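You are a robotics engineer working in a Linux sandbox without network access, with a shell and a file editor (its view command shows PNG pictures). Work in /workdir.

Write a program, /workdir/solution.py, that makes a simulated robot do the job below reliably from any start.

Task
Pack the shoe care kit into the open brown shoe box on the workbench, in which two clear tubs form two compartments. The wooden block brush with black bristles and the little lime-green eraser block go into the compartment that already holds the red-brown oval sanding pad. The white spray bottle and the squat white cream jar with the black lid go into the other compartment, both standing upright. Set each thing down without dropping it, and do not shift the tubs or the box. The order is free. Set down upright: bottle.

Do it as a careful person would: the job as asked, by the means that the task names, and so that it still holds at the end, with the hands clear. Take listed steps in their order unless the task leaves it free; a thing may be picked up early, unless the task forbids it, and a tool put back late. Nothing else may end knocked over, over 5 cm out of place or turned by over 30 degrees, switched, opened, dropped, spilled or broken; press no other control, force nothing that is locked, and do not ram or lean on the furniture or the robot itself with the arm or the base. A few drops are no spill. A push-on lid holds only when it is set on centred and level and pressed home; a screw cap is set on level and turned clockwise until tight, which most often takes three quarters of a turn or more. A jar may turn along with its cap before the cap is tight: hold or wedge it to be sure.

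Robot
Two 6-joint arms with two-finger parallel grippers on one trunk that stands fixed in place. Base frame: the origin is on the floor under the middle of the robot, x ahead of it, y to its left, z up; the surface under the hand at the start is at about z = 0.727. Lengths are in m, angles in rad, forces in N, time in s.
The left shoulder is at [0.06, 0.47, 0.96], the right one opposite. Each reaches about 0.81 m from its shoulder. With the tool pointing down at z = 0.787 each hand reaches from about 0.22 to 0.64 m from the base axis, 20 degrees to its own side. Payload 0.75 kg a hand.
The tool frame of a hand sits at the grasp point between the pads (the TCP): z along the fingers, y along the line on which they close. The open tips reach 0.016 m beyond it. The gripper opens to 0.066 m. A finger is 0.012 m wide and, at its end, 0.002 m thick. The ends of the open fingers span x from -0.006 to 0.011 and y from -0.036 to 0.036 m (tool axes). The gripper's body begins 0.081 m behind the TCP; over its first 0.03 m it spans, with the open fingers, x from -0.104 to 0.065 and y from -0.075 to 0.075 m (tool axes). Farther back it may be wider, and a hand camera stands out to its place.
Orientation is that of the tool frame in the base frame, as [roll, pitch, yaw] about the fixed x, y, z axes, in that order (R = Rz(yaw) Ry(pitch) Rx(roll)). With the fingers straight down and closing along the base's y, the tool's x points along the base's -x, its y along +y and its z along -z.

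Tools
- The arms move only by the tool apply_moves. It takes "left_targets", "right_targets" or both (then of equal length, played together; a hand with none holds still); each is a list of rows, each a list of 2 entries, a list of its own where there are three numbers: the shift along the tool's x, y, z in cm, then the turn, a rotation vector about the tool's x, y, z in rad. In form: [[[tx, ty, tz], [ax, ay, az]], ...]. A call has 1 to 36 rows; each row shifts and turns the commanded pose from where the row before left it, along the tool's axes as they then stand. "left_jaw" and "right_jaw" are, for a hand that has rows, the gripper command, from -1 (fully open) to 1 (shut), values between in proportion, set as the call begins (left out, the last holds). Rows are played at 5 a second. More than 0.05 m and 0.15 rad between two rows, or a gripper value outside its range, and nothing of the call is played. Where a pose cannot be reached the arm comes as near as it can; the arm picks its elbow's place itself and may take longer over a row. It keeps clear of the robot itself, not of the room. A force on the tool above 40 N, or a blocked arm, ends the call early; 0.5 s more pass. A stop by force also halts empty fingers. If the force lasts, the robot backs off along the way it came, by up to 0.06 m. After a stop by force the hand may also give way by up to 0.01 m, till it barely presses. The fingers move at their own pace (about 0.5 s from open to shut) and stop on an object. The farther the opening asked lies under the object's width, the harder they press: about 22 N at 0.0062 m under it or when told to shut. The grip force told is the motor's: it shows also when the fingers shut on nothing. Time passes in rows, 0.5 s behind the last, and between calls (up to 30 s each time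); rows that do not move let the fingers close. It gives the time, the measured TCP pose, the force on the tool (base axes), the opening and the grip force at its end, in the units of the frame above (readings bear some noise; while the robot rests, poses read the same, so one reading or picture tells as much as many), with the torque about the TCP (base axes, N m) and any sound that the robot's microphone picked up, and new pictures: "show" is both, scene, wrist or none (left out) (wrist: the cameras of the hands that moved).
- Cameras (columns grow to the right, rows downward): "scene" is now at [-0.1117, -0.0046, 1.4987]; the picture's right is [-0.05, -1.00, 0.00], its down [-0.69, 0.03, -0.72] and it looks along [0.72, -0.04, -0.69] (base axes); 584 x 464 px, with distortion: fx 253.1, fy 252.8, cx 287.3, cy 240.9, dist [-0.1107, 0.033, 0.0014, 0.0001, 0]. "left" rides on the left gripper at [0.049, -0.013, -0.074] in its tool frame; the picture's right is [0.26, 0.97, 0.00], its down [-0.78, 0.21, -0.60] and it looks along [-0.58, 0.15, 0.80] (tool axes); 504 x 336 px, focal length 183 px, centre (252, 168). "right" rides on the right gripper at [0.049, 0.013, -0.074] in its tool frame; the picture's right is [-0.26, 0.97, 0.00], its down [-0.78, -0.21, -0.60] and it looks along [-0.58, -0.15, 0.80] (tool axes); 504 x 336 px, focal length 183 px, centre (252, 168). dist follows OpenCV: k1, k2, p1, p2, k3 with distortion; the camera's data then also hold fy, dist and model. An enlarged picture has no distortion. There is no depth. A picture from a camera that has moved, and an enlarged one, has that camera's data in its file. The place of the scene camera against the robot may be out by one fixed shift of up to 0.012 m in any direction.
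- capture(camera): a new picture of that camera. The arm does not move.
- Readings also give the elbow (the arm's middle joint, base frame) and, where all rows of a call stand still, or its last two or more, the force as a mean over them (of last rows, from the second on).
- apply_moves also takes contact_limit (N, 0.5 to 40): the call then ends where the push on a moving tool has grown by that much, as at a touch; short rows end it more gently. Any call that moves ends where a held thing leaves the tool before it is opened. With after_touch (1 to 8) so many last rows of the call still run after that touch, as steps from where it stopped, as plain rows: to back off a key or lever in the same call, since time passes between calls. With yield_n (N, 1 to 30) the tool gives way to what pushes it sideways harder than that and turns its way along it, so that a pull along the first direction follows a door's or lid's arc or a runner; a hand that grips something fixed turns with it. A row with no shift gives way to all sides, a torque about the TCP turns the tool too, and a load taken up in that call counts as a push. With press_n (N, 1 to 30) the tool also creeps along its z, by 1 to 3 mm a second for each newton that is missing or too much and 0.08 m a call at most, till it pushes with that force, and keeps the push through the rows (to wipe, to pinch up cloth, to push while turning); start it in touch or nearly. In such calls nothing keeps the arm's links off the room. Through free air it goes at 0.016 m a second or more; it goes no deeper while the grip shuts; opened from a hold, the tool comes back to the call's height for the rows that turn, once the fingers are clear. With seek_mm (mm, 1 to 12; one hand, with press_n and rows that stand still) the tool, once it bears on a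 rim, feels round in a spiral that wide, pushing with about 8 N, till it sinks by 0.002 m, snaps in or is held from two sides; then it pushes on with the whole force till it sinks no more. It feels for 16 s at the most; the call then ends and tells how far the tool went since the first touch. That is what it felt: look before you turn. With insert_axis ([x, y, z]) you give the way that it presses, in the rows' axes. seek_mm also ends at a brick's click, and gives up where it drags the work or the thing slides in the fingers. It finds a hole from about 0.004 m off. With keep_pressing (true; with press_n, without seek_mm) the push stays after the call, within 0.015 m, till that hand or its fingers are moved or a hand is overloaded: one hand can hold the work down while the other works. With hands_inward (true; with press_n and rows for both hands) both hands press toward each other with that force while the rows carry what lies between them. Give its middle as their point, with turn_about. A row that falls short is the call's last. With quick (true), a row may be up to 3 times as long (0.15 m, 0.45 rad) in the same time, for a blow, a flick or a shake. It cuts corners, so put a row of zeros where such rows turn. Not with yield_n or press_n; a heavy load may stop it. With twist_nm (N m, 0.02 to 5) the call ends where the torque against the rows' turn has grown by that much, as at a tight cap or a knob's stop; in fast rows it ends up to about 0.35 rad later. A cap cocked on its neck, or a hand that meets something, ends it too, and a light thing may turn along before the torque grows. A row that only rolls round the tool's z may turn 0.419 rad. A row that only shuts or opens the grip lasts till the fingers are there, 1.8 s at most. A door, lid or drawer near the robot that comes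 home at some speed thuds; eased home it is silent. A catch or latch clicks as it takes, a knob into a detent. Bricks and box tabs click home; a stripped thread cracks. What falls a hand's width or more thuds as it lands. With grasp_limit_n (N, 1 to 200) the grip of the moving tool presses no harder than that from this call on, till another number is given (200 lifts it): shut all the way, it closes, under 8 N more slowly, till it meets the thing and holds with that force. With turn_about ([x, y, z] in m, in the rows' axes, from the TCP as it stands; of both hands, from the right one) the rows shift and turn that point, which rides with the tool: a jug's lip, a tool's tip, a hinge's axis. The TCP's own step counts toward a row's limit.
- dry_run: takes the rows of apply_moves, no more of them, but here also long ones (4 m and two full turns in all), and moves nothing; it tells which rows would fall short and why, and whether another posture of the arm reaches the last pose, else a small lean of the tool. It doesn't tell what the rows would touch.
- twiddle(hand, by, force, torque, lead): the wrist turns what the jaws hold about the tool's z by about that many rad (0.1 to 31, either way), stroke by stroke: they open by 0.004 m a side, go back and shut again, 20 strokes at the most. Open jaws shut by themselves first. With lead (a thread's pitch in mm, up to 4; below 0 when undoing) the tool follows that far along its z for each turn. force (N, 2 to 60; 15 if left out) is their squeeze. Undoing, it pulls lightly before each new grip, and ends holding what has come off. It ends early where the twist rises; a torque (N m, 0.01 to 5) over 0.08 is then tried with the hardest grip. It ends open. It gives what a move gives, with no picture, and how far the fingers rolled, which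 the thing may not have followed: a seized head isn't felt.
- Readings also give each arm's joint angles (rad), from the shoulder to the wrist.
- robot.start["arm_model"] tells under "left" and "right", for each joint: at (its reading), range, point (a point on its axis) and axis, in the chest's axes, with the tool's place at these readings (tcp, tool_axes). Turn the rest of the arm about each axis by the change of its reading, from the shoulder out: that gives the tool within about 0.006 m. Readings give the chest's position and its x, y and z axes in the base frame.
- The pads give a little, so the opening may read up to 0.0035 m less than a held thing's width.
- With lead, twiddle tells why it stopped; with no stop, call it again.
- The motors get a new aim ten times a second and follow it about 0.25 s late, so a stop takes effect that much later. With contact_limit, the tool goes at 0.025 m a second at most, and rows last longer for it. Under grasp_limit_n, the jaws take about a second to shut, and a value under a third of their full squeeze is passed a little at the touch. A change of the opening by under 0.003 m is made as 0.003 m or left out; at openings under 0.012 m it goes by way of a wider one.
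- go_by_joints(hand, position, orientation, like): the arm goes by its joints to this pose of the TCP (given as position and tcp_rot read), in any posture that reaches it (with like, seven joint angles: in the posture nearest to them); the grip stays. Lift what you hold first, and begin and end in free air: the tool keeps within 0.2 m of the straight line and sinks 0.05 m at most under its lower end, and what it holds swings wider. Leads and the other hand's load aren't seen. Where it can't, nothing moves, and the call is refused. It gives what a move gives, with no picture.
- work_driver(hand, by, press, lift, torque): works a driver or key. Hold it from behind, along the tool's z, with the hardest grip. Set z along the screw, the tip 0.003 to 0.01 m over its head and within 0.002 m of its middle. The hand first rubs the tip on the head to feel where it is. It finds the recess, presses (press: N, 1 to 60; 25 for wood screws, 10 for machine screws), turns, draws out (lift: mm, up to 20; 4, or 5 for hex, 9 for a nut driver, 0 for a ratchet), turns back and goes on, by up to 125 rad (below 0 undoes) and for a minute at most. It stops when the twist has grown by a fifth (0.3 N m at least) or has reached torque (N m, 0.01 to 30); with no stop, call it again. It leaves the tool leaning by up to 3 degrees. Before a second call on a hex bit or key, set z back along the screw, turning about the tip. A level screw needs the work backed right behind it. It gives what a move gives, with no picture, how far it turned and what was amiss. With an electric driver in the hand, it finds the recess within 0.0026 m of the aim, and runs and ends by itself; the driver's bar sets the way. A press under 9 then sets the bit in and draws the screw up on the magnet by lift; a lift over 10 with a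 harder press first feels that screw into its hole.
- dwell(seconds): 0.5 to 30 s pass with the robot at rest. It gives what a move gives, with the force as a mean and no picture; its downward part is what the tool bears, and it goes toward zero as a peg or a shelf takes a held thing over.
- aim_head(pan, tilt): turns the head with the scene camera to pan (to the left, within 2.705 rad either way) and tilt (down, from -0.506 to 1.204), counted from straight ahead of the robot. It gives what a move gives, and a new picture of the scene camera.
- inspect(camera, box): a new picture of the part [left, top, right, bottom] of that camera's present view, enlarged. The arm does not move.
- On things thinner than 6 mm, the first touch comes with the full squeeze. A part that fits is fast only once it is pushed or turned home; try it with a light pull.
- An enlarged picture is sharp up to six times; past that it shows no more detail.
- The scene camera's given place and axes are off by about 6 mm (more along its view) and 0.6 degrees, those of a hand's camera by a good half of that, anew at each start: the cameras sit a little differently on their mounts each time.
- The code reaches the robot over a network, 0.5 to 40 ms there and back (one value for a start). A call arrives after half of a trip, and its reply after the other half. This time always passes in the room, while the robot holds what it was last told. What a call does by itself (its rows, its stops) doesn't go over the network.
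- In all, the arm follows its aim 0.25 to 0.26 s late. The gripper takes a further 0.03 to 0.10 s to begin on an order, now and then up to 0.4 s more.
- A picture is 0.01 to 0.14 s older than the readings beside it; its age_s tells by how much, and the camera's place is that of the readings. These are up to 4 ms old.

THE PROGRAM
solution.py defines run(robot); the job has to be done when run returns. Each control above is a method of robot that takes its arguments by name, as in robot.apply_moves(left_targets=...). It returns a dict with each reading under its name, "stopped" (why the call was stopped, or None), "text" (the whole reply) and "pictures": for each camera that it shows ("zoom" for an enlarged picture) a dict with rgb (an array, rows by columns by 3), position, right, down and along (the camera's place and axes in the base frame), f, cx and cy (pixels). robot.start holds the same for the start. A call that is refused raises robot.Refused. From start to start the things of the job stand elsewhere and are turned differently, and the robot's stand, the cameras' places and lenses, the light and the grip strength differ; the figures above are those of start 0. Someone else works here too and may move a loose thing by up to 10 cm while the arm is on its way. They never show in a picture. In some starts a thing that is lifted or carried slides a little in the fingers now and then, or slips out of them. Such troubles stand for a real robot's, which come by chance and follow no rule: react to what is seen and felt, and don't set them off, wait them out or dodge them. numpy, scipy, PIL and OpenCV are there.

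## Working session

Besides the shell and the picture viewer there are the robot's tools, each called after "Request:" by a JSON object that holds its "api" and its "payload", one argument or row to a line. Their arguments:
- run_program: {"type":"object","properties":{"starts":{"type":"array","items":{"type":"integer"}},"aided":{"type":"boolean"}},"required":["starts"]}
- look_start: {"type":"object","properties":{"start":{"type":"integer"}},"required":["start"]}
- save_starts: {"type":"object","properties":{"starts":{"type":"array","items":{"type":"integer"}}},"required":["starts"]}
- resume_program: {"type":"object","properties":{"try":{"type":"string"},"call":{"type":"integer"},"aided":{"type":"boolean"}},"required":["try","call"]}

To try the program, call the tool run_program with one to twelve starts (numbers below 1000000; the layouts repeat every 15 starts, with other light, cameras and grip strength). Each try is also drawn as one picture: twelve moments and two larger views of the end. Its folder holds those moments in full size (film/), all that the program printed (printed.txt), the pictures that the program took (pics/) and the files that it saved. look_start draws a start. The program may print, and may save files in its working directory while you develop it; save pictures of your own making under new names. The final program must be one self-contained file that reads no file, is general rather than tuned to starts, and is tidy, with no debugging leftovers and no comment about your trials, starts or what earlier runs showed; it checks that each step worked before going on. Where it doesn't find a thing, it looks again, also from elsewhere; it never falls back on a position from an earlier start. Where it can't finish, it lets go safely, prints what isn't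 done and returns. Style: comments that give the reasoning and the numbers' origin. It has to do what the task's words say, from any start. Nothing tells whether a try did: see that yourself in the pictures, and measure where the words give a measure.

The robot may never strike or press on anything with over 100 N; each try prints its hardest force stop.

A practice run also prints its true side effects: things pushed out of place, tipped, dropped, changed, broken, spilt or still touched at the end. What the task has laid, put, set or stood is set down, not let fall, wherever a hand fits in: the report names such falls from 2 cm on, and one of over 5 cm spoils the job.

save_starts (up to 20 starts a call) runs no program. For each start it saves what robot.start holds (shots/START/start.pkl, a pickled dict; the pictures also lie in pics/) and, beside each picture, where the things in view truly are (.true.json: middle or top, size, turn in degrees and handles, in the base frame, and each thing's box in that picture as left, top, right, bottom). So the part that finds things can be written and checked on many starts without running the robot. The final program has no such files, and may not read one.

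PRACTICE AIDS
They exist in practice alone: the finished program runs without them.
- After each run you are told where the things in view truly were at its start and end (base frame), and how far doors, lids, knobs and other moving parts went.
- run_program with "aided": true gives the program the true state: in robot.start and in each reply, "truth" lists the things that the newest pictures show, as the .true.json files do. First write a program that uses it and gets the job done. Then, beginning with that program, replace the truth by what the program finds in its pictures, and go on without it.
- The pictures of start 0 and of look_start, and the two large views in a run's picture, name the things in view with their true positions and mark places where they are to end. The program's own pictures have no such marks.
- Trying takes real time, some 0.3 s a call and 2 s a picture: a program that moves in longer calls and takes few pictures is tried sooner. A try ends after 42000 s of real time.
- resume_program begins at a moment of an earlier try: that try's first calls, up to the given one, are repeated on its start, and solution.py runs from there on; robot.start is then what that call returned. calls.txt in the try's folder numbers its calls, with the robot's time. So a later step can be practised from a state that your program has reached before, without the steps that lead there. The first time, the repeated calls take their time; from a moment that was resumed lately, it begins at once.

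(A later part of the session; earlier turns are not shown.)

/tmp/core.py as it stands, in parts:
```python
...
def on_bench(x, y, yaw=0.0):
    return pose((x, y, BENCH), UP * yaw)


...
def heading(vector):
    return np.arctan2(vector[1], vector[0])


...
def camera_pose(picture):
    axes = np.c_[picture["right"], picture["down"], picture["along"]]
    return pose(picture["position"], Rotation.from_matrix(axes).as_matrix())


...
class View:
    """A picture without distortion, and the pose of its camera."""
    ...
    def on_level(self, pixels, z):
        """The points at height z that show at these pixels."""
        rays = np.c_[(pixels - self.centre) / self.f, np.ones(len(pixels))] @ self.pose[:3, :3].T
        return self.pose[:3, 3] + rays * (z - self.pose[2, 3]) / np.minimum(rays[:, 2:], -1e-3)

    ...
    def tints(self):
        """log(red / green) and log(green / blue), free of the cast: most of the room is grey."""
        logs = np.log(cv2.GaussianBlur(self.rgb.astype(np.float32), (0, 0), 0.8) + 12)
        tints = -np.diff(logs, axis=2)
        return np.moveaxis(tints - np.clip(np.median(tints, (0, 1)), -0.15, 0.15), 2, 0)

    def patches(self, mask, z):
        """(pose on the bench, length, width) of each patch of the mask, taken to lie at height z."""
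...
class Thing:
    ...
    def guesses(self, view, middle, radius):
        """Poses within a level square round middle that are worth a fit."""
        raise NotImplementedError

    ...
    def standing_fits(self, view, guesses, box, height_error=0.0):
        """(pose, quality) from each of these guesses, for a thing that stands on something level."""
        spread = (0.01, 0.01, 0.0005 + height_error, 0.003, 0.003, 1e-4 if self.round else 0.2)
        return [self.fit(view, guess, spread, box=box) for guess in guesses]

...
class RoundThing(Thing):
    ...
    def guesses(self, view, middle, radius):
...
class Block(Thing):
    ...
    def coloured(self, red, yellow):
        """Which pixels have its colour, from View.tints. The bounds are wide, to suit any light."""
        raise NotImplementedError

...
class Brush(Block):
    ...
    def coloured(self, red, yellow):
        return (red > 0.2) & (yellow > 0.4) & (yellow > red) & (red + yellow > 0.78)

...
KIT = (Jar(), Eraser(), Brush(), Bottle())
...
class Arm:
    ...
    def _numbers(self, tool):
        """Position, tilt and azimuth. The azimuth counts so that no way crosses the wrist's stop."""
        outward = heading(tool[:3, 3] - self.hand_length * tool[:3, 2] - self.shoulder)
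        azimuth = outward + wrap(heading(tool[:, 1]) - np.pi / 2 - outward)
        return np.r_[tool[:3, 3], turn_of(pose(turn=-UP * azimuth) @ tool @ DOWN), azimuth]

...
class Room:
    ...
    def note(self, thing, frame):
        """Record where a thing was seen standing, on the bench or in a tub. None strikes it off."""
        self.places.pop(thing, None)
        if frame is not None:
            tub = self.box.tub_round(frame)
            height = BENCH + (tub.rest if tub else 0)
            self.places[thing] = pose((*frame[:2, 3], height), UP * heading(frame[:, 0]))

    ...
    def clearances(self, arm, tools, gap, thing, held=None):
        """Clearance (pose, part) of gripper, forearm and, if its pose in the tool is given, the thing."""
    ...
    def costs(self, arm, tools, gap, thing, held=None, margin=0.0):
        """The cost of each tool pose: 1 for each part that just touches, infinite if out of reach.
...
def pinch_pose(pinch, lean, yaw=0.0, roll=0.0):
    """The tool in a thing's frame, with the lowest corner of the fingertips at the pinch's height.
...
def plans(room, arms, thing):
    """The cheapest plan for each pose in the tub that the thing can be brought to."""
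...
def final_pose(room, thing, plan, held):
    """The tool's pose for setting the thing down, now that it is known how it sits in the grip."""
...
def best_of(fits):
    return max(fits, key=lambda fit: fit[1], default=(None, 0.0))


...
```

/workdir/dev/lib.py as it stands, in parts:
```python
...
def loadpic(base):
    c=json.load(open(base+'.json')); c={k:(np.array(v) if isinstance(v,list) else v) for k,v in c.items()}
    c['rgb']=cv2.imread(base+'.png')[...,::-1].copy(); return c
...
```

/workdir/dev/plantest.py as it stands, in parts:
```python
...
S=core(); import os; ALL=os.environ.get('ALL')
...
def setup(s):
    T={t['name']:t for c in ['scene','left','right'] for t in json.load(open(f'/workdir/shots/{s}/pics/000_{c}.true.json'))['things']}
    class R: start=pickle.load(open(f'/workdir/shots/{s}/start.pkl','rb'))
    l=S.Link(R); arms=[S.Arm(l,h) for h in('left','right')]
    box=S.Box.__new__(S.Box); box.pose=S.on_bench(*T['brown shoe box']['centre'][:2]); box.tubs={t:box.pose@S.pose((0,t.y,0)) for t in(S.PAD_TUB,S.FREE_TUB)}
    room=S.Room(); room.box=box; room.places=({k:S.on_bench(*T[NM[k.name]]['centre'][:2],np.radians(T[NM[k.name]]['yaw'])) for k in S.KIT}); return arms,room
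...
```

```bash
cd /workdir && cat dev/plantest.py; python dev/rep.py 029_start250239 plan,final,inhand | cut -c1-190; python dev/rep.py 029_start395111 plan,final,inhand | cut -c1-190; python dev/summ.py 029 | cut -c1-260
```

```text
import sys,time; sys.path.insert(0,'/workdir/dev')
from lib import *
S=core(); import os; ALL=os.environ.get('ALL')
NM={'cream jar':'brown shoe cream jar','spray bottle':'shoe cleaner bottle','brush':'black bristle brush','eraser':'lime eraser block'}
def setup(s):
    T={t['name']:t for c in ['scene','left','right'] for t in json.load(open(f'/workdir/shots/{s}/pics/000_{c}.true.json'))['things']}
    class R: start=pickle.load(open(f'/workdir/shots/{s}/start.pkl','rb'))
    l=S.Link(R); arms=[S.Arm(l,h) for h in('left','right')]
    box=S.Box.__new__(S.Box); box.pose=S.on_bench(*T['brown shoe box']['centre'][:2]); box.tubs={t:box.pose@S.pose((0,t.y,0)) for t in(S.PAD_TUB,S.FREE_TUB)}
    room=S.Room(); room.box=box; room.places=({k:S.on_bench(*T[NM[k.name]]['centre'][:2],np.radians(T[NM[k.name]]['yaw'])) for k in S.KIT}); return arms,room
if __name__=='__main__':
  for s in map(int,sys.argv[1:]):
    arms,room=setup(s); todo=list(S.KIT); t=time.time()
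    for k in S.KIT:
        todo.remove(k); partner=next((o for o in todo if o.tub is k.tub),None)
        try: p=S.choose(room,arms,k)
        except S.Trouble as e: print(s,e); continue
        g=room.places[k]@p.grasp; n=p.arm._numbers(g)
        held=np.linalg.inv(S.pinch_pose(p.pinch,p.lean)); tl=S.final_pose(room,k,p,held); loc=np.linalg.inv(room.box.tubs[k.tub])@tl@held
        c=lambda x:np.minimum(99,(x[0]*1e3).round()).astype(int)
        if not k.round or ALL: print('%2d %-6s %s c%.2f az%4.0f lean%3.0f roll%3.0f w%2.0f x%2.0f'%(s,k.name[-6:],p.arm.name[0],p.cost,np.degrees(n[6]),np.degrees(p.lean),np.degrees(n[3]),p.pinch.width*1e3,p.pinch.ahead*1e3),c(room.clearances(p.arm,g[None],p.pinch.width+.02,k)).min(),'->',(loc[:2,3]*1e3).round().astype(int),'%.0f tilt %.0f'%(np.degrees(S.heading(loc[:,0])),np.degrees(np.arccos(min(1,loc[2,2])))),c(room.clearances(p.arm,tl[None],p.pinch.width+.007,k,held))[[1,2,3,6]])
        room.places[k]=p.target
  print(time.time()-t)
41 PLAN cream jar left c0.29 lean 15 {'width': 0.058, 'z': 0.022, 'ahead': 0.0, 'yaw': 0.0, 'cost': 0.0}
60 inhand cream jar v26 q0.94 err (0.8 -2.1 -0.3) slide (-1.8 -0.2 -0.3) [ 0.  -0.5 -0.1]
60 final cream jar (527.2 175.2 756.0) yaw 50 tilt 0 clear (8.8 21.8 36.4 12.1)
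62 inhand cream jar v27 q0.76 err (-0.0 -0.5 0.1) slide (-1.8 0.0 0.7) [-0.2 -1.5 -0.1]
62 final cream jar (527.2 175.2 756.0) yaw 50 tilt 0 clear (9.7 22.4 38.9 12.1)
68 inhand cream jar v29 q0.78 err (-0.5 -0.8 0.6) tilt 0/1 slide (-1.8 -0.1 0.3) [ 0.1 -1.7 -0.2]
89 PLAN eraser left c0.63 lean 15 {'width': 0.012, 'z': -0.002, 'ahead': -0.006, 'yaw': 0.0, 'cost': 0.0}
113 PLAN eraser left c1.13 lean 20 {'width': 0.034, 'z': -0.002, 'ahead': 0.0, 'yaw': 1.5707963267948966, 'cost': 0.0}
133 inhand eraser v50 q0.89 err (-4.8 -0.9 2.2) yaw 0.5 slide (1.9 -0.0 2.1) [ 0.1  0.1 -0.2]
133 final eraser (535.7 6.5 746.8) yaw -165 tilt 11 clear (6.8 13.1 7.8 10.3)
135 inhand eraser v51 q0.72 err (-2.3 -2.8 0.8) yaw -0.3 tilt 12/12 slide (2.0 0.0 2.8) [-0.1  0.8  0.2]
135 final eraser (535.7 6.5 746.8) yaw -165 tilt 11 clear (7.3 13.1 7.6 10.3)
141 inhand eraser v53 q0.78 err (-2.1 -4.4 0.1) yaw -0.7 tilt 12/11 slide (1.3 0.0 3.4) [-0.2  1.5  0.2]
163 PLAN brush right c2.31 lean 35 {'width': 0.036, 'z': 0.021, 'ahead': 0.01, 'yaw': 0.0, 'cost': 0.05}
184 inhand brush v63 q0.84 err (-0.7 -2.4 1.2) yaw 0.6 slide (-1.1 0.4 -0.1) [-0.2  0.1 -0.4]
184 final brush (511.9 31.3 757.7) yaw 24 tilt 6 clear (4.1 1.9 2.4 5.1)
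187 inhand brush v64 q0.73 err (-1.4 0.6 0.7) yaw -0.0 tilt 6/6 slide (-1.0 0.3 0.3) [ 0.3  0.2 -0.5]
187 final brush (511.9 31.3 757.7) yaw 24 tilt 6 clear (4.0 1.7 2.4 5.1)
193 inhand brush v66 q0.77 err (-2.4 0.5 1.1) yaw -0.2 tilt 6/6 slide (-1.1 0.4 -0.1) [ 0.2 -0.2 -0.5]
211 PLAN spray bottle left c0.10 lean 5 {'width': 0.049, 'z': 0.088, 'ahead': 0.0, 'yaw': 0.0, 'cost': 0.0}
229 inhand spray bottle v74 q0.78 err (-0.2 -0.2 1.5) slide (-0.9 0.0 1.3) [ 0.3  0.3 -0.1]
229 final spray bottle (464.2 157.3 804.0) yaw -10 tilt 0 clear (37.8 81.4 69.3 11.7)
231 inhand spray bottle v75 q0.60 err (-0.7 -1.3 1.2) tilt 0/1 slide (-1.2 0.0 1.3) [ 0.3  0.1 -0.1]
231 final spray bottle (464.2 157.3 804.0) yaw -10 tilt 0 clear (37.9 81.5 69.5 11.7)
237 inhand spray bottle v77 q0.66 err (-0.3 -1.0 0.1) slide (-1.2 0.0 1.4) [ 0.4  0.2 -0.1]
41 PLAN cream jar left c0.81 lean 25 {'width': 0.058, 'z': 0.027, 'ahead': 0.0, 'yaw': 0.0, 'cost': 0.1}
60 inhand cream jar v26 q0.89 err (-0.9 -1.1 0.3) tilt 0/1 slide (-0.1 -0.1 1.2) [ 0.3 -0.5 -0.2]
60 final cream jar (580.3 63.8 756.0) yaw -31 tilt 0 clear (7.7 8.9 26.8 12.2)
62 inhand cream jar v27 q0.78 err (0.0 -1.0 0.2) tilt 1/1 slide (-0.2 -0.1 1.8) [ 0.4 -0.5 -0.4]
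62 final cream jar (580.3 63.8 756.0) yaw -31 tilt 0 clear (8.0 9.6 26.4 12.2)
68 inhand cream jar v29 q0.84 err (-0.3 -0.5 0.3) tilt 0/1 slide (-0.1 0.1 1.6) [ 0.  -0.6 -0.2]
89 PLAN eraser right c1.06 lean 20 {'width': 0.034, 'z': -0.002, 'ahead': 0.0, 'yaw': 1.5707963267948966, 'cost': 0.0}
108 inhand eraser v40 q0.67 err (-2.3 0.4 1.1) yaw -0.2 tilt 1/1 slide (1.7 0.0 2.1) [-0.1  0.6  0.1]
108 final eraser (573.5 -46.6 746.8) yaw -15 tilt 11 clear (7.3 11.2 7.0 10.3)
110 inhand eraser v41 q0.69 err (-0.9 1.8 -0.2) yaw -0.3 tilt 12/11 slide (1.6 -0.0 2.7) [ 0.3  0.7 -0.5]
110 final eraser (573.5 -46.6 746.8) yaw -15 tilt 11 clear (7.5 11.4 7.7 10.3)
116 inhand eraser v43 q0.73 err (-0.8 1.7 0.7) yaw 0.2 tilt 11/11 slide (1.4 -0.0 2.8) [ 0.4  0.8 -0.6]
142 PLAN brush right c1.18 lean 15 {'width': 0.036, 'z': 0.021, 'ahead': 0.0, 'yaw': 0.0, 'cost': 0.0}
161 inhand brush v53 q0.74 err (-0.1 -0.7 0.8) yaw -0.4 tilt 1/1 slide (0.9 0.2 1.0) [0.1 0.3 0.2]
161 final brush (542.7 -70.9 760.6) yaw -25 tilt 7 clear (9.4 15.2 4.1 5.7)
163 inhand brush v54 q0.79 err (-0.5 0.1 1.0) yaw 0.1 tilt 8/8 slide (0.8 0.3 1.3) [-0.   0.6  0.2]
163 final brush (543.8 -71.4 757.7) yaw -18 tilt 6 clear (7.1 10.1 6.7 4.7)
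169 inhand brush v56 q0.73 err (-0.2 -0.4 0.9) yaw -0.3 tilt 5/6 slide (0.8 0.1 1.5) [0.3 0.3 0.2]
187 PLAN spray bottle left c0.12 lean 15 {'width': 0.049, 'z': 0.088, 'ahead': 0.0, 'yaw': 0.0, 'cost': 0.0}
205 inhand spray bottle v64 q0.72 err (-1.3 -1.0 1.7) tilt 1/1 slide (1.3 -0.2 2.4) [-0.1  0.8 -0. ]
205 final spray bottle (517.3 77.8 804.0) yaw -1 tilt 0 clear (30.5 76.7 59.4 12.7)
207 inhand spray bottle v65 q0.65 err (0.2 -0.0 -0.0) tilt 1/1 slide (1.0 -0.0 2.7) [-0.2  0.8 -0.1]
207 final spray bottle (517.3 77.8 804.0) yaw -1 tilt 0 clear (30.7 76.8 59.5 12.7)
213 inhand spray bottle v67 q0.69 err (-0.5 0.1 0.4) slide (1.0 -0.0 2.6) [-0.2  0.7 -0.1]
== 029_start250239
92 fit brush v36 q0.52 err (-5.5 -5.8 0.0) yaw 0.5 confirm<follow
97 TROUBLE the eraser is no longer where it was ['track', 'take', 'pack']
133 inhand eraser v50 q0.89 err (-4.8 -0.9 2.2) yaw 0.5 slide (1.9 -0.0 2.1) [ 0.1  0.1 -0.2]
== 029_start395111
133 extra stops so far: 1, the hardest at 40 N | stopped in row 1 (right hand): the force on the tool passed its limit at 40 N (the readings are from afte ['call', 'move', 'let_go', 'pack']
```

```bash
cd /workdir && python dev/plantest.py 9 11 6 3 10; cat > /tmp/t.py <<'E'
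import sys; sys.path.insert(0,'/workdir/dev')
from plantest import *
from numpy.linalg import inv
arms,room=setup(9); jar,er,br,bo=S.KIT
p=loadpic('/workdir/runs/028_start250239/pics/188_zoom'); v=S.View(p,S.camera_pose(p)); m=v.on_level(v.centre[None],S.BENCH+.017)[0]; m[2]=S.BENCH
f,q=S.best_of(br.standing_fits(v,br.guesses(v,m,.03),None)); print(f[:3,3],np.degrees(S.heading(f[:,0])),q)
room.note(jar,S.on_bench(.529,.176)); 
def show(p):
    held=inv(S.pinch_pose(p.pinch,p.lean)); tl=S.final_pose(room,br,p,held); loc=inv(room.box.tubs[br.tub])@tl@held
    print(p.arm.name,'c%.2f lean %.0f ahead %.0f'%(p.cost,np.degrees(p.lean),p.pinch.ahead*1e3),(loc[:2,3]*1e3).round(),'%.0f'%np.degrees(S.heading(loc[:,0])),(room.clearances(p.arm,tl[None],p.pinch.width+.007,br,held)[0]*1e3).round(),'%.2f'%room.costs(p.arm,tl[None],p.pinch.width+.007,br,held)[0])
for where in (room.places[br],f):
  room.note(br,where)
  for e in ((.519,.008),(.522,.011)):
    room.note(er,S.on_bench(*e,np.radians(167))); P=sorted(S.plans(room,arms,br),key=lambda p:p.cost)
    for a in arms: 
        p=next((p for p in P if p.arm is a),None)
        if p: show(p)
E
python /tmp/t.py
```

```text
 9 eraser l c1.50 az -89 lean 20 roll -6 w34 x 0 14 -> [ 36 -23] -165 tilt 11 [ 6 13  5 10]
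 9 brush  r c2.04 az 139 lean 35 roll -0 w36 x20 63 -> [6 0] 24 tilt 6 [4 4 6 7]
11 eraser r c0.78 az 121 lean 20 roll  0 w34 x 0 18 -> [12 23] 0 tilt 12 [15  9 10 15]
11 brush  r c1.27 az  42 lean 20 roll -6 w36 x 0 35 -> [12 -8] 12 tilt 6 [ 6 17  7  6]
 6 eraser l c0.55 az   2 lean 20 roll -6 w12 x-6 27 -> [ 36 -19] -15 tilt 11 [10 14 21 14]
 6 brush  r c0.71 az  86 lean  5 roll -0 w36 x 0 50 -> [-6  4] 18 tilt 0 [ 7 16 18  5]
 3 eraser r c0.53 az  74 lean 15 roll -0 w34 x 0 27 -> [12 23] 0 tilt 11 [15  9 12 14]
 3 brush  r c1.29 az  53 lean 20 roll -0 w36 x 0 91 -> [ 6 -8] 6 tilt 3 [ 3 14 11  5]
10 eraser r c0.51 az  44 lean 15 roll -0 w34 x 0 37 -> [12 23] 0 tilt 11 [15  9 12 14]
10 brush  r c1.27 az  51 lean 20 roll  0 w36 x10 92 -> [12 -8] 0 tilt 3 [ 4  9 14  7]
9.264361143112183Traceback (most recent call last):
  File "/tmp/t.py", line 6, in <module>
    f,q=S.best_of(br.standing_fits(v,br.guesses(v,m,.03),None)); print(f[:3,3],np.degrees(S.heading(f[:,0])),q)
                                                                       ~^^^^^^
TypeError: 'NoneType' object is not subscriptable
```

```bash
cd /workdir && python - <<'E'
import sys; sys.path.insert(0,'/workdir/dev')
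from plantest import *
br=S.KIT[2]
for n in ('184_zoom','187_zoom','188_zoom'):
    p=loadpic('/workdir/runs/028_start250239/pics/'+n); v=S.View(p,S.camera_pose(p)); print(n,v.centre,v.rgb.shape,[(a[:2,3].round(3),round(l,3),round(w,3)) for a,l,w in v.patches(br.coloured(*v.tints()),S.BENCH+.03) if l>.04])
E
sed -i 's/v.on_level(v.centre\[None\]/v.on_level(np.array([v.rgb.shape[1::-1]])\/2/' /tmp/t.py; python /tmp/t.py
```

```text
184_zoom [-109.8   45. ] (462, 584, 3) [(array([ 0.337, -0.196]), 0.105, 0.036)]
187_zoom [ 91.4 252.3] (462, 584, 3) [(array([ 0.335, -0.197]), 0.104, 0.036)]
188_zoom [-36.7 116. ] (462, 584, 3) [(array([ 0.337, -0.196]), 0.105, 0.036)]
[ 0.3398 -0.1963  0.727 ] 138.6660049755663 0.5325128529381671
left c11.71 lean 40 ahead 0 [12.  0.] 23 [97. 12. 13. 13. 81. 40.  4.] 0.70
right c2.95 lean 35 ahead 10 [6. 4.] 24 [87.  4.  2.  4. 69. 33.  0.] 2.57
left c11.60 lean 40 ahead 0 [12.  4.] 23 [97.  9. 13. 13. 84. 40.  4.] 0.77
right c3.09 lean 35 ahead 10 [12. 12.] 6 [78.  3. -1.  3. 64. 25.  4.] 2.68
left c6.97 lean 40 ahead 0 [12.  0.] 23 [97. 12. 13. 13. 81. 40.  4.] 0.70
right c2.95 lean 35 ahead 10 [6. 4.] 24 [87.  4.  2.  4. 69. 33.  0.] 2.57
left c6.86 lean 40 ahead 0 [12.  4.] 23 [97.  9. 13. 13. 84. 40.  4.] 0.77
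right c3.08 lean 35 ahead 10 [12. 12.] 6 [78.  3. -1.  3. 64. 25.  4.] 2.68
```

```bash
cd /workdir && python - <<'E'
import sys; sys.path.insert(0,'/workdir/dev')
from plantest import *
from numpy.linalg import inv
arms,room=setup(9); a=arms[0]
for n in ('119','140','158','191','200','212','214','221','236'):
    p=loadpic('/workdir/runs/028_start250239/pics/'+n+'_left'); t=S.camera_pose(p)@inv(a._mount); x=a._numbers(t); print(n,x[:3].round(4),np.degrees(x[3:]).round(1))
E
python dev/rep.py 029_start250239 cal; sed -n 168,200p runs/028_start250239/calls.txt | tr '\n' ';'; python -c "
from PIL import Image
L=[('028_start250239',n) for n in ('158_left','236_left')]
im=Image.new('RGB',(1200,800))
for k,(d,n) in enumerate(L): im.paste(Image.open('runs/'+d+'/pics/'+n+'.png').crop((190,0,325,180)).resize((600,800),Image.BICUBIC),(600*k,0))
im.save('/tmp/o.png')"
```

```text
119 [0.2666 0.0044 0.7678] [  -2.   -16.6    0.3 -177.2]
140 [0.5064 0.0231 0.7913] [-11.3  -8.9   0.9 -11.8]
158 [0.464  0.0425 0.9441] [ 0.3 -6.4 -0.  -7.7]
191 [ 0.3113 -0.1524  0.9277] [ -5.9 -37.3   2.  -38.2]
200 [ 0.3415 -0.1765  0.784 ] [ -6.4 -37.6   2.2 -38.3]
212 [ 0.3405 -0.1753  0.7815] [ -6.1 -37.6   2.1 -37.7]
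214 [0.5235 0.0302 0.8971] [ -2.3 -31.    0.6 -15.2]
221 [0.5253 0.0292 0.8197] [ -3.1 -31.    0.9 -14.2]
236 [0.4636 0.0413 0.9428] [ 0.2 -6.8 -0.  -7.8]
20 cal left q0.72 [ 0.8  0.1  0.1 -1.  -2.4 -1.4] [ 0  4  3  4  2  2 -1  6 -3  2 -2 -6 -3  2]
35 cal right q0.81 [ 0.5  0.9 -0.5 -1.  -2.1  1. ] [-11   1   2  -6  -5   2   1  -2  -3   0   1 -11  -7   2]
168 284.1 s capture;169 285.8 s apply_moves;170 287.2 s apply_moves;171 287.2 s capture;172 288.7 s apply_moves;173 289.8 s apply_moves;174 291.0 s apply_moves;175 292.1 s apply_moves;176 293.3 s apply_moves;177 294.4 s apply_moves;178 295.6 s apply_moves;179 297.1 s apply_moves;180 297.2 s inspect;181 299.4 s apply_moves;182 299.5 s capture;183 308.0 s apply_moves;184 308.0 s capture;185 309.3 s inspect;186 310.7 s apply_moves;187 312.1 s apply_moves;188 313.4 s apply_moves;189 314.8 s apply_moves;190 314.8 s capture;191 316.1 s apply_moves;192 317.4 s apply_moves;193 318.6 s apply_moves;194 319.9 s apply_moves;195 321.5 s apply_moves;196 323.2 s apply_moves;197 324.4 s apply_moves;198 325.9 s apply_moves;199 328.1 s apply_moves;200 330.0 s apply_moves;
```

View /tmp/o.png

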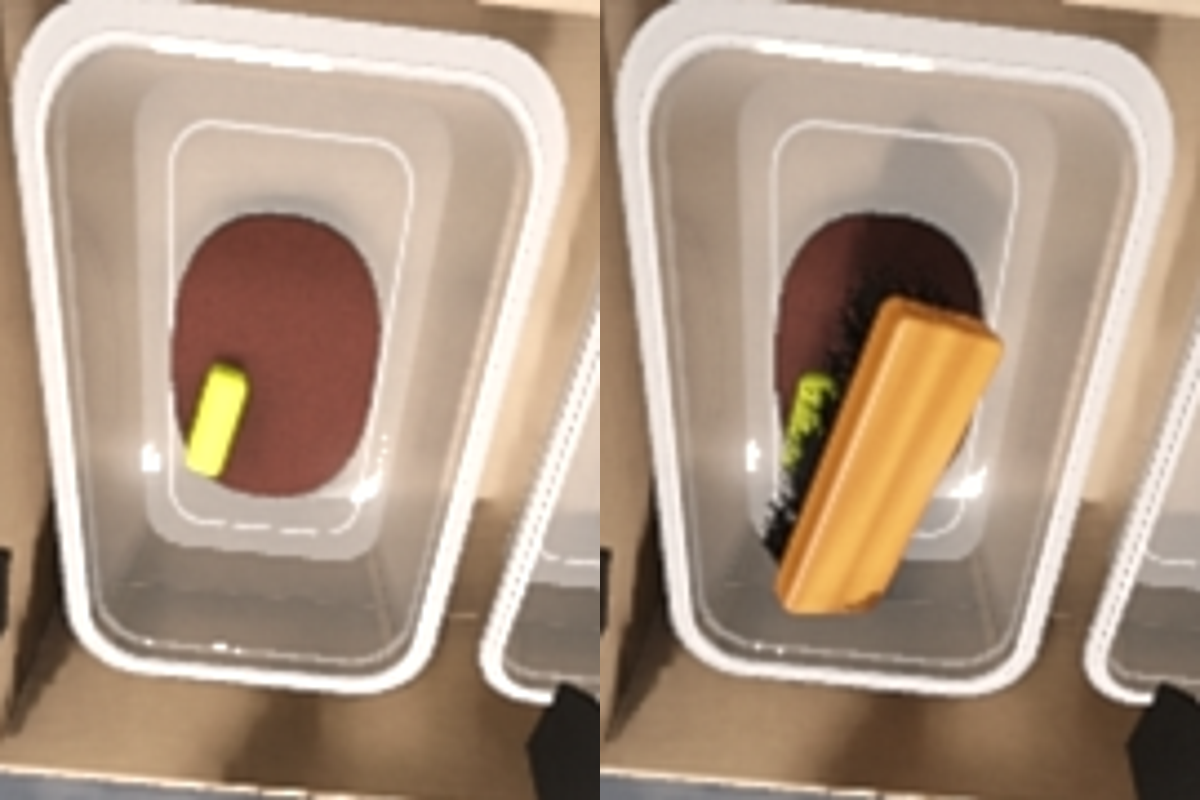

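```bash
cd /workdir && ls && ls dev src && wc -l src/* && cat src/50_plan.py
```

```text
dev
pics
runs
shots
solution.py
src
start0
dev:
build.sh
dettest.py
ed.py
faults.py
fric.py
hstat.py
lib.py
logtail.py
lowstat.py
mont.py
movetest.py
plantest.py
rep.py
solution_021.py
solution_028.py
src_019
summ.py
takestat.py
test_job.py
vis.py

src:
10_head.py
20_vision.py
30_things.py
40_arm.py
50_plan.py
60_job.py
  138 src/10_head.py
  262 src/20_vision.py
  218 src/30_things.py
  349 src/40_arm.py
  207 src/50_plan.py
  419 src/60_job.py
 1593 total
# ---------------------------------------------------------------------------------- planning

LEANS = np.radians(np.arange(5, 41, 5))  # the arms reach into the box only with the fingers leaning ahead
SPARE = 0.005  # the cost of a near miss falls to 1/e with each such step of clearance
TAKE_PLAY = 0.02  # how much wider than a thing the fingers open on the bench
RELEASE_PLAY = 0.007  # the same in the tub, where there is little room


def gripper_parts(arm, gap):
    """(points in the tool's frame, radius round them) for each part that may touch something."""
    fingers = finger_sections(min(gap, OPEN))
    return [(np.linspace(fingers[:, :-1], fingers[:, 1:], 4)[:3].reshape(-1, 3), 0.0),
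            (np.vstack([grid((-0.01, 0.016), steps(0.075, 0.0125), [-0.075]),  # the rail
                        grid((-0.015, 0.03), steps(0.075, 0.0125), [-0.093])]), 0.0),
            (np.array([(0.054, -0.014 * arm.side, -0.081)]), 0.013),  # the hand camera
            (grid((-0.104, -0.08, -0.055, -0.03), steps(0.022, 0.022), [-0.095]), 0.0),  # the rear bracket
            (grid([0], [0], (-0.125, -0.16, -0.2)), 0.035)]  # motor and wrist


class Room:
    """What the hands must keep clear of. All of it narrows upward, so straight up is always free."""

    def __init__(self):
        self.box = None
        self.places = {}  # the pose of each thing of the kit, as far as known
        self.snags = []  # grasps on the way to which the hand met something unknown

    def note(self, thing, frame):
        """Record where a thing was seen standing, on the bench or in a tub. None strikes it off."""
        self.places.pop(thing, None)
        if frame is not None:
            tub = self.box.tub_round(frame)
            height = BENCH + (tub.rest if tub else 0)
            self.places[thing] = pose((*frame[:2, 3], height), UP * heading(frame[:, 0]))

    def things_in(self, tub):
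        """What stands in a tub, or for None on the bench."""
        return [thing for thing, frame in self.places.items() if self.box.tub_round(frame) is tub]

    @property
    def missing(self):
        return [thing for thing in KIT if thing not in self.places]

    @property
    def unpacked(self):
        return [thing for thing in KIT if thing not in self.things_in(thing.tub)]

    def distance(self, points, but):
        """Distance of points from the nearest obstacle, leaving out the bench and one thing."""
        local = apply(inv(self.box.pose), points)
        wall = abs(plan_distance(local, BOX_HALF - BOX_WALL / 2)) - BOX_WALL / 2
        distances = [from_edge(wall, local[..., 2] - BOX_HEIGHT),
                     prism_distance(points, (0.178, 0.6), 0.84)]  # the robot's own deck
        for tub, frame in self.box.tubs.items():
            local = apply(inv(frame), points)
            share = np.clip(local[..., 2] / tub.height, 0, 1)
            hollow = [a + share * (b - a) for a, b in zip(tub.floor, tub.mouth)]
            wall = np.maximum(-plan_distance(local, hollow, TUB_CORNER),
                              plan_distance(local, tub.rim, TUB_CORNER))
            distances.append(from_edge(wall, local[..., 2] - tub.height))
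        distances += [thing.distance(at, points) for thing, at in self.places.items() if thing is not but]
        return np.min(distances, 0)

    def has_space(self, thing, frame):
        """Whether a thing could stand there: in a tub or beside the box, and not inside anything else."""
        local = apply(inv(self.box.pose), frame[:3, 3])
        raised = local[2] > FREE_TUB.rest / 2
        borne = self.box.tub_round(frame) if raised else plan_distance(local, BOX_HALF) > 0
        return bool(borne) and self.distance(frame[:3, 3], thing) > 0

    def _through_wall(self, points, tools):
        """How far under the rim (negative) points lie that are across the box's thin wall from the TCP."""
        local = apply(inv(self.box.pose), points)
        side = plan_distance(local, BOX_HALF)
        across = side * plan_distance(apply(inv(self.box.pose), tools[:, None, :3, 3]), BOX_HALF) < 0
        return np.where(across, local[..., 2] - BOX_HEIGHT, 1.0)

    def clearances(self, arm, tools, gap, thing, held=None):
        """Clearance (pose, part) of gripper, forearm and, if its pose in the tool is given, the thing."""
        parts = gripper_parts(arm, gap) + ([] if held is None else [(apply(held, thing.points), 0.0)])
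        wrist, elbow = arm.wrist_and_elbow(tools)
        result = [self.distance(np.linspace(wrist, elbow, 12, axis=1), thing).min(1) - 0.03]  # 6 cm thick
        for local, radius in parts:
            points = np.einsum("kij,nj->kni", tools[:, :3, :3], local) + tools[:, None, :3, 3]
            distances = np.minimum(self.distance(points, thing), self._through_wall(points, tools))
            result.append(distances.min(1) - radius)
        return np.transpose(result)

    def costs(self, arm, tools, gap, thing, held=None, margin=0.0):
        """The cost of each tool pose: 1 for each part that just touches, infinite if out of reach.

        The arm must also reach the pose over it from which the thing clears the box's wall.
        """
        fine = arm.reaches(tools) & arm.reaches(shifted(tools, UP * (BOX_HEIGHT + 0.012)))
        costs = np.full(len(tools), np.inf)
        if fine.any():
            clearances = self.clearances(arm, tools[fine], gap, thing, held)
            costs[fine] = np.exp((margin - clearances) / SPARE).sum(1)
        for snag in self.snags:  # as bad as two touches, for poses within about 15 mm and 30 degrees
            costs += 2 * np.exp(-((tools - snag)[:, :3] ** 2 / np.square((0.7, 0.7, 0.7, 0.015))).sum((1, 2)))
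        return costs


def pinch_pose(pinch, lean, yaw=0.0, roll=0.0):
    """The tool in a thing's frame, with the lowest corner of the fingertips at the pinch's height.

    The tips are 10 mm wide, and their middle lies 2.5 mm beside the tool's axis.
    """
    z = pinch.z + 0.005 * np.sin(lean) + pinch.width / 2 * abs(np.sin(roll))
    return (pose(turn=UP * (pinch.yaw + yaw)) @ tool_pose((pinch.ahead, 0, z), 0.0, lean, roll)
            @ pose((-0.0025, 0, -TIP)))


@dataclass
class Plan:
    cost: float
    arm: Arm
    pinch: Pinch
    lean: float
    grasp: np.ndarray  # the tool in the thing's frame as it takes hold
    target: np.ndarray  # the thing's pose in its tub
    reserved: tuple = ()  # the thing that joins it later, and the pose that is left for that


def targets(box, thing):
    return np.array([box.tubs[thing.tub] @ pose((x, y, thing.tub.rest), UP * np.radians(yaw))
                     for x, y, yaw in thing.spots])


def setting_down(room, arm, thing, pinch, held, poses, tilts=(0.0,)):
    """(costs, tool poses) for setting a thing, held so in the tool, down at each of these poses.

    Where that helps, it may meet the floor tilted about the line between the fingers, and a
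    block rolled toward one finger; it then comes down flat as they open.
    """
    across, options = inv(held)[:3, 1], []
    for tilt, roll in grid(tilts, [0] if thing.round else steps(0.2, 0.1)):
        askew = pose(turn=across * tilt + np.cross(across, UP) * roll)
        askew = shifted(askew, -UP * apply(askew, thing.points)[:, 2].min())
        tools = poses @ askew @ inv(held)
        costs = room.costs(arm, tools, pinch.width + RELEASE_PLAY, thing, held)
        options.append((costs + thing.tilt_cost * (tilt ** 2 + roll ** 2), tools))
    costs, tools = map(np.array, zip(*options))
    best = costs.argmin(0), np.arange(len(poses))
    return costs[best], tools[best]


def plans(room, arms, thing):
    """The cheapest plan for each pose in the tub that the thing can be brought to."""
    poses, place, best = targets(room.box, thing), room.places[thing], {}
    # (yaw, roll) of the grasp; a block that is taken with some roll squares up as the fingers shut.
    choices = np.radians(grid(range(0, 360, 10), [0]) if thing.round else grid((0, 180), steps(12, 6)))
    for arm, lean, pinch in itertools.product(arms, LEANS, thing.pinches):
        grasps = np.array([pinch_pose(pinch, lean, *choice) for choice in choices])
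        tools = place @ grasps
        twist = wrap(heading(tools[:, :2, 1].T) - np.pi / 2 - heading(place[:3, 3] - arm.shoulder))
        # Roll raises one finger, which loses this share of its hold.
        lost = pinch.width * np.sin(choices[:, 1]) / (thing.solids[0][1] - max(pinch.z, 0))
        # On the open bench there is room to keep 5 mm farther off. Twist and lean only break ties.
        taking = (room.costs(arm, tools, pinch.width + TAKE_PLAY, thing, margin=0.005)
                  + 2 * lost ** 2 + 0.02 * twist ** 2 + 0.5 * lean ** 2 + pinch.cost)
        if not np.isfinite(taking.min()):
            continue
        costs = taking.min() + setting_down(room, arm, thing, pinch, inv(pinch_pose(pinch, lean)), poses)[0]
        for i in np.flatnonzero(np.isfinite(costs)):
            if i not in best or costs[i] < best[i].cost:
                best[i] = Plan(costs[i], arm, pinch, lean, grasps[taking.argmin()], poses[i])
    return list(best.values())


def crowding(thing, poses, other, other_poses):
    """The cost (pose, other pose) of how near the two things would stand."""
    feet = np.array([apply(frame, thing.points) for frame in poses])
    return np.transpose([np.exp(-other.distance(frame, feet).min(1) / SPARE) for frame in other_poses])


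def choose(room, arms, thing):
    """The best plan for a thing that leaves a good place for the partner that joins it later."""
    partner = next((other for other in room.unpacked if other.tub is thing.tub and other is not thing), None)
    own = plans(room, arms, thing)
    if not own:
        raise Trouble(f"no hand reaches both the {thing.name} and its tub")
    if partner is None:
        return min(own, key=lambda plan: plan.cost)
    later = plans(room, arms, partner) if partner in room.places else []
    later_poses = [plan.target for plan in later] or targets(room.box, partner)
    costs = (np.add.outer([plan.cost for plan in own], [plan.cost for plan in later] or [0.0])
             + crowding(thing, [plan.target for plan in own], partner, later_poses))
    i, j = np.unravel_index(costs.argmin(), costs.shape)
    own[i].reserved = partner, later_poses[j]
    return own[i]


def final_pose(room, thing, plan, held):
    """The tool's pose for setting the thing down, now that it is known how it sits in the grip."""
    poses = targets(room.box, thing)
    costs, tools = setting_down(room, plan.arm, thing, plan.pinch, held, poses, steps(0.3, 0.06))
    if plan.reserved:
        costs = costs + crowding(thing, poses, plan.reserved[0], plan.reserved[1:])[:, 0]
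    # Other things being equal, keep to the plan.
    costs = costs + [0.02 * norm(turn_of(inv(plan.target) @ frame)) + 3 * norm((frame - plan.target)[:3, 3])
                     for frame in poses]
    if not np.isfinite(costs.min()):
        raise Trouble(f"the {thing.name} sits so in the grip that the arm does not reach its tub")
    return tools[costs.argmin()]
```

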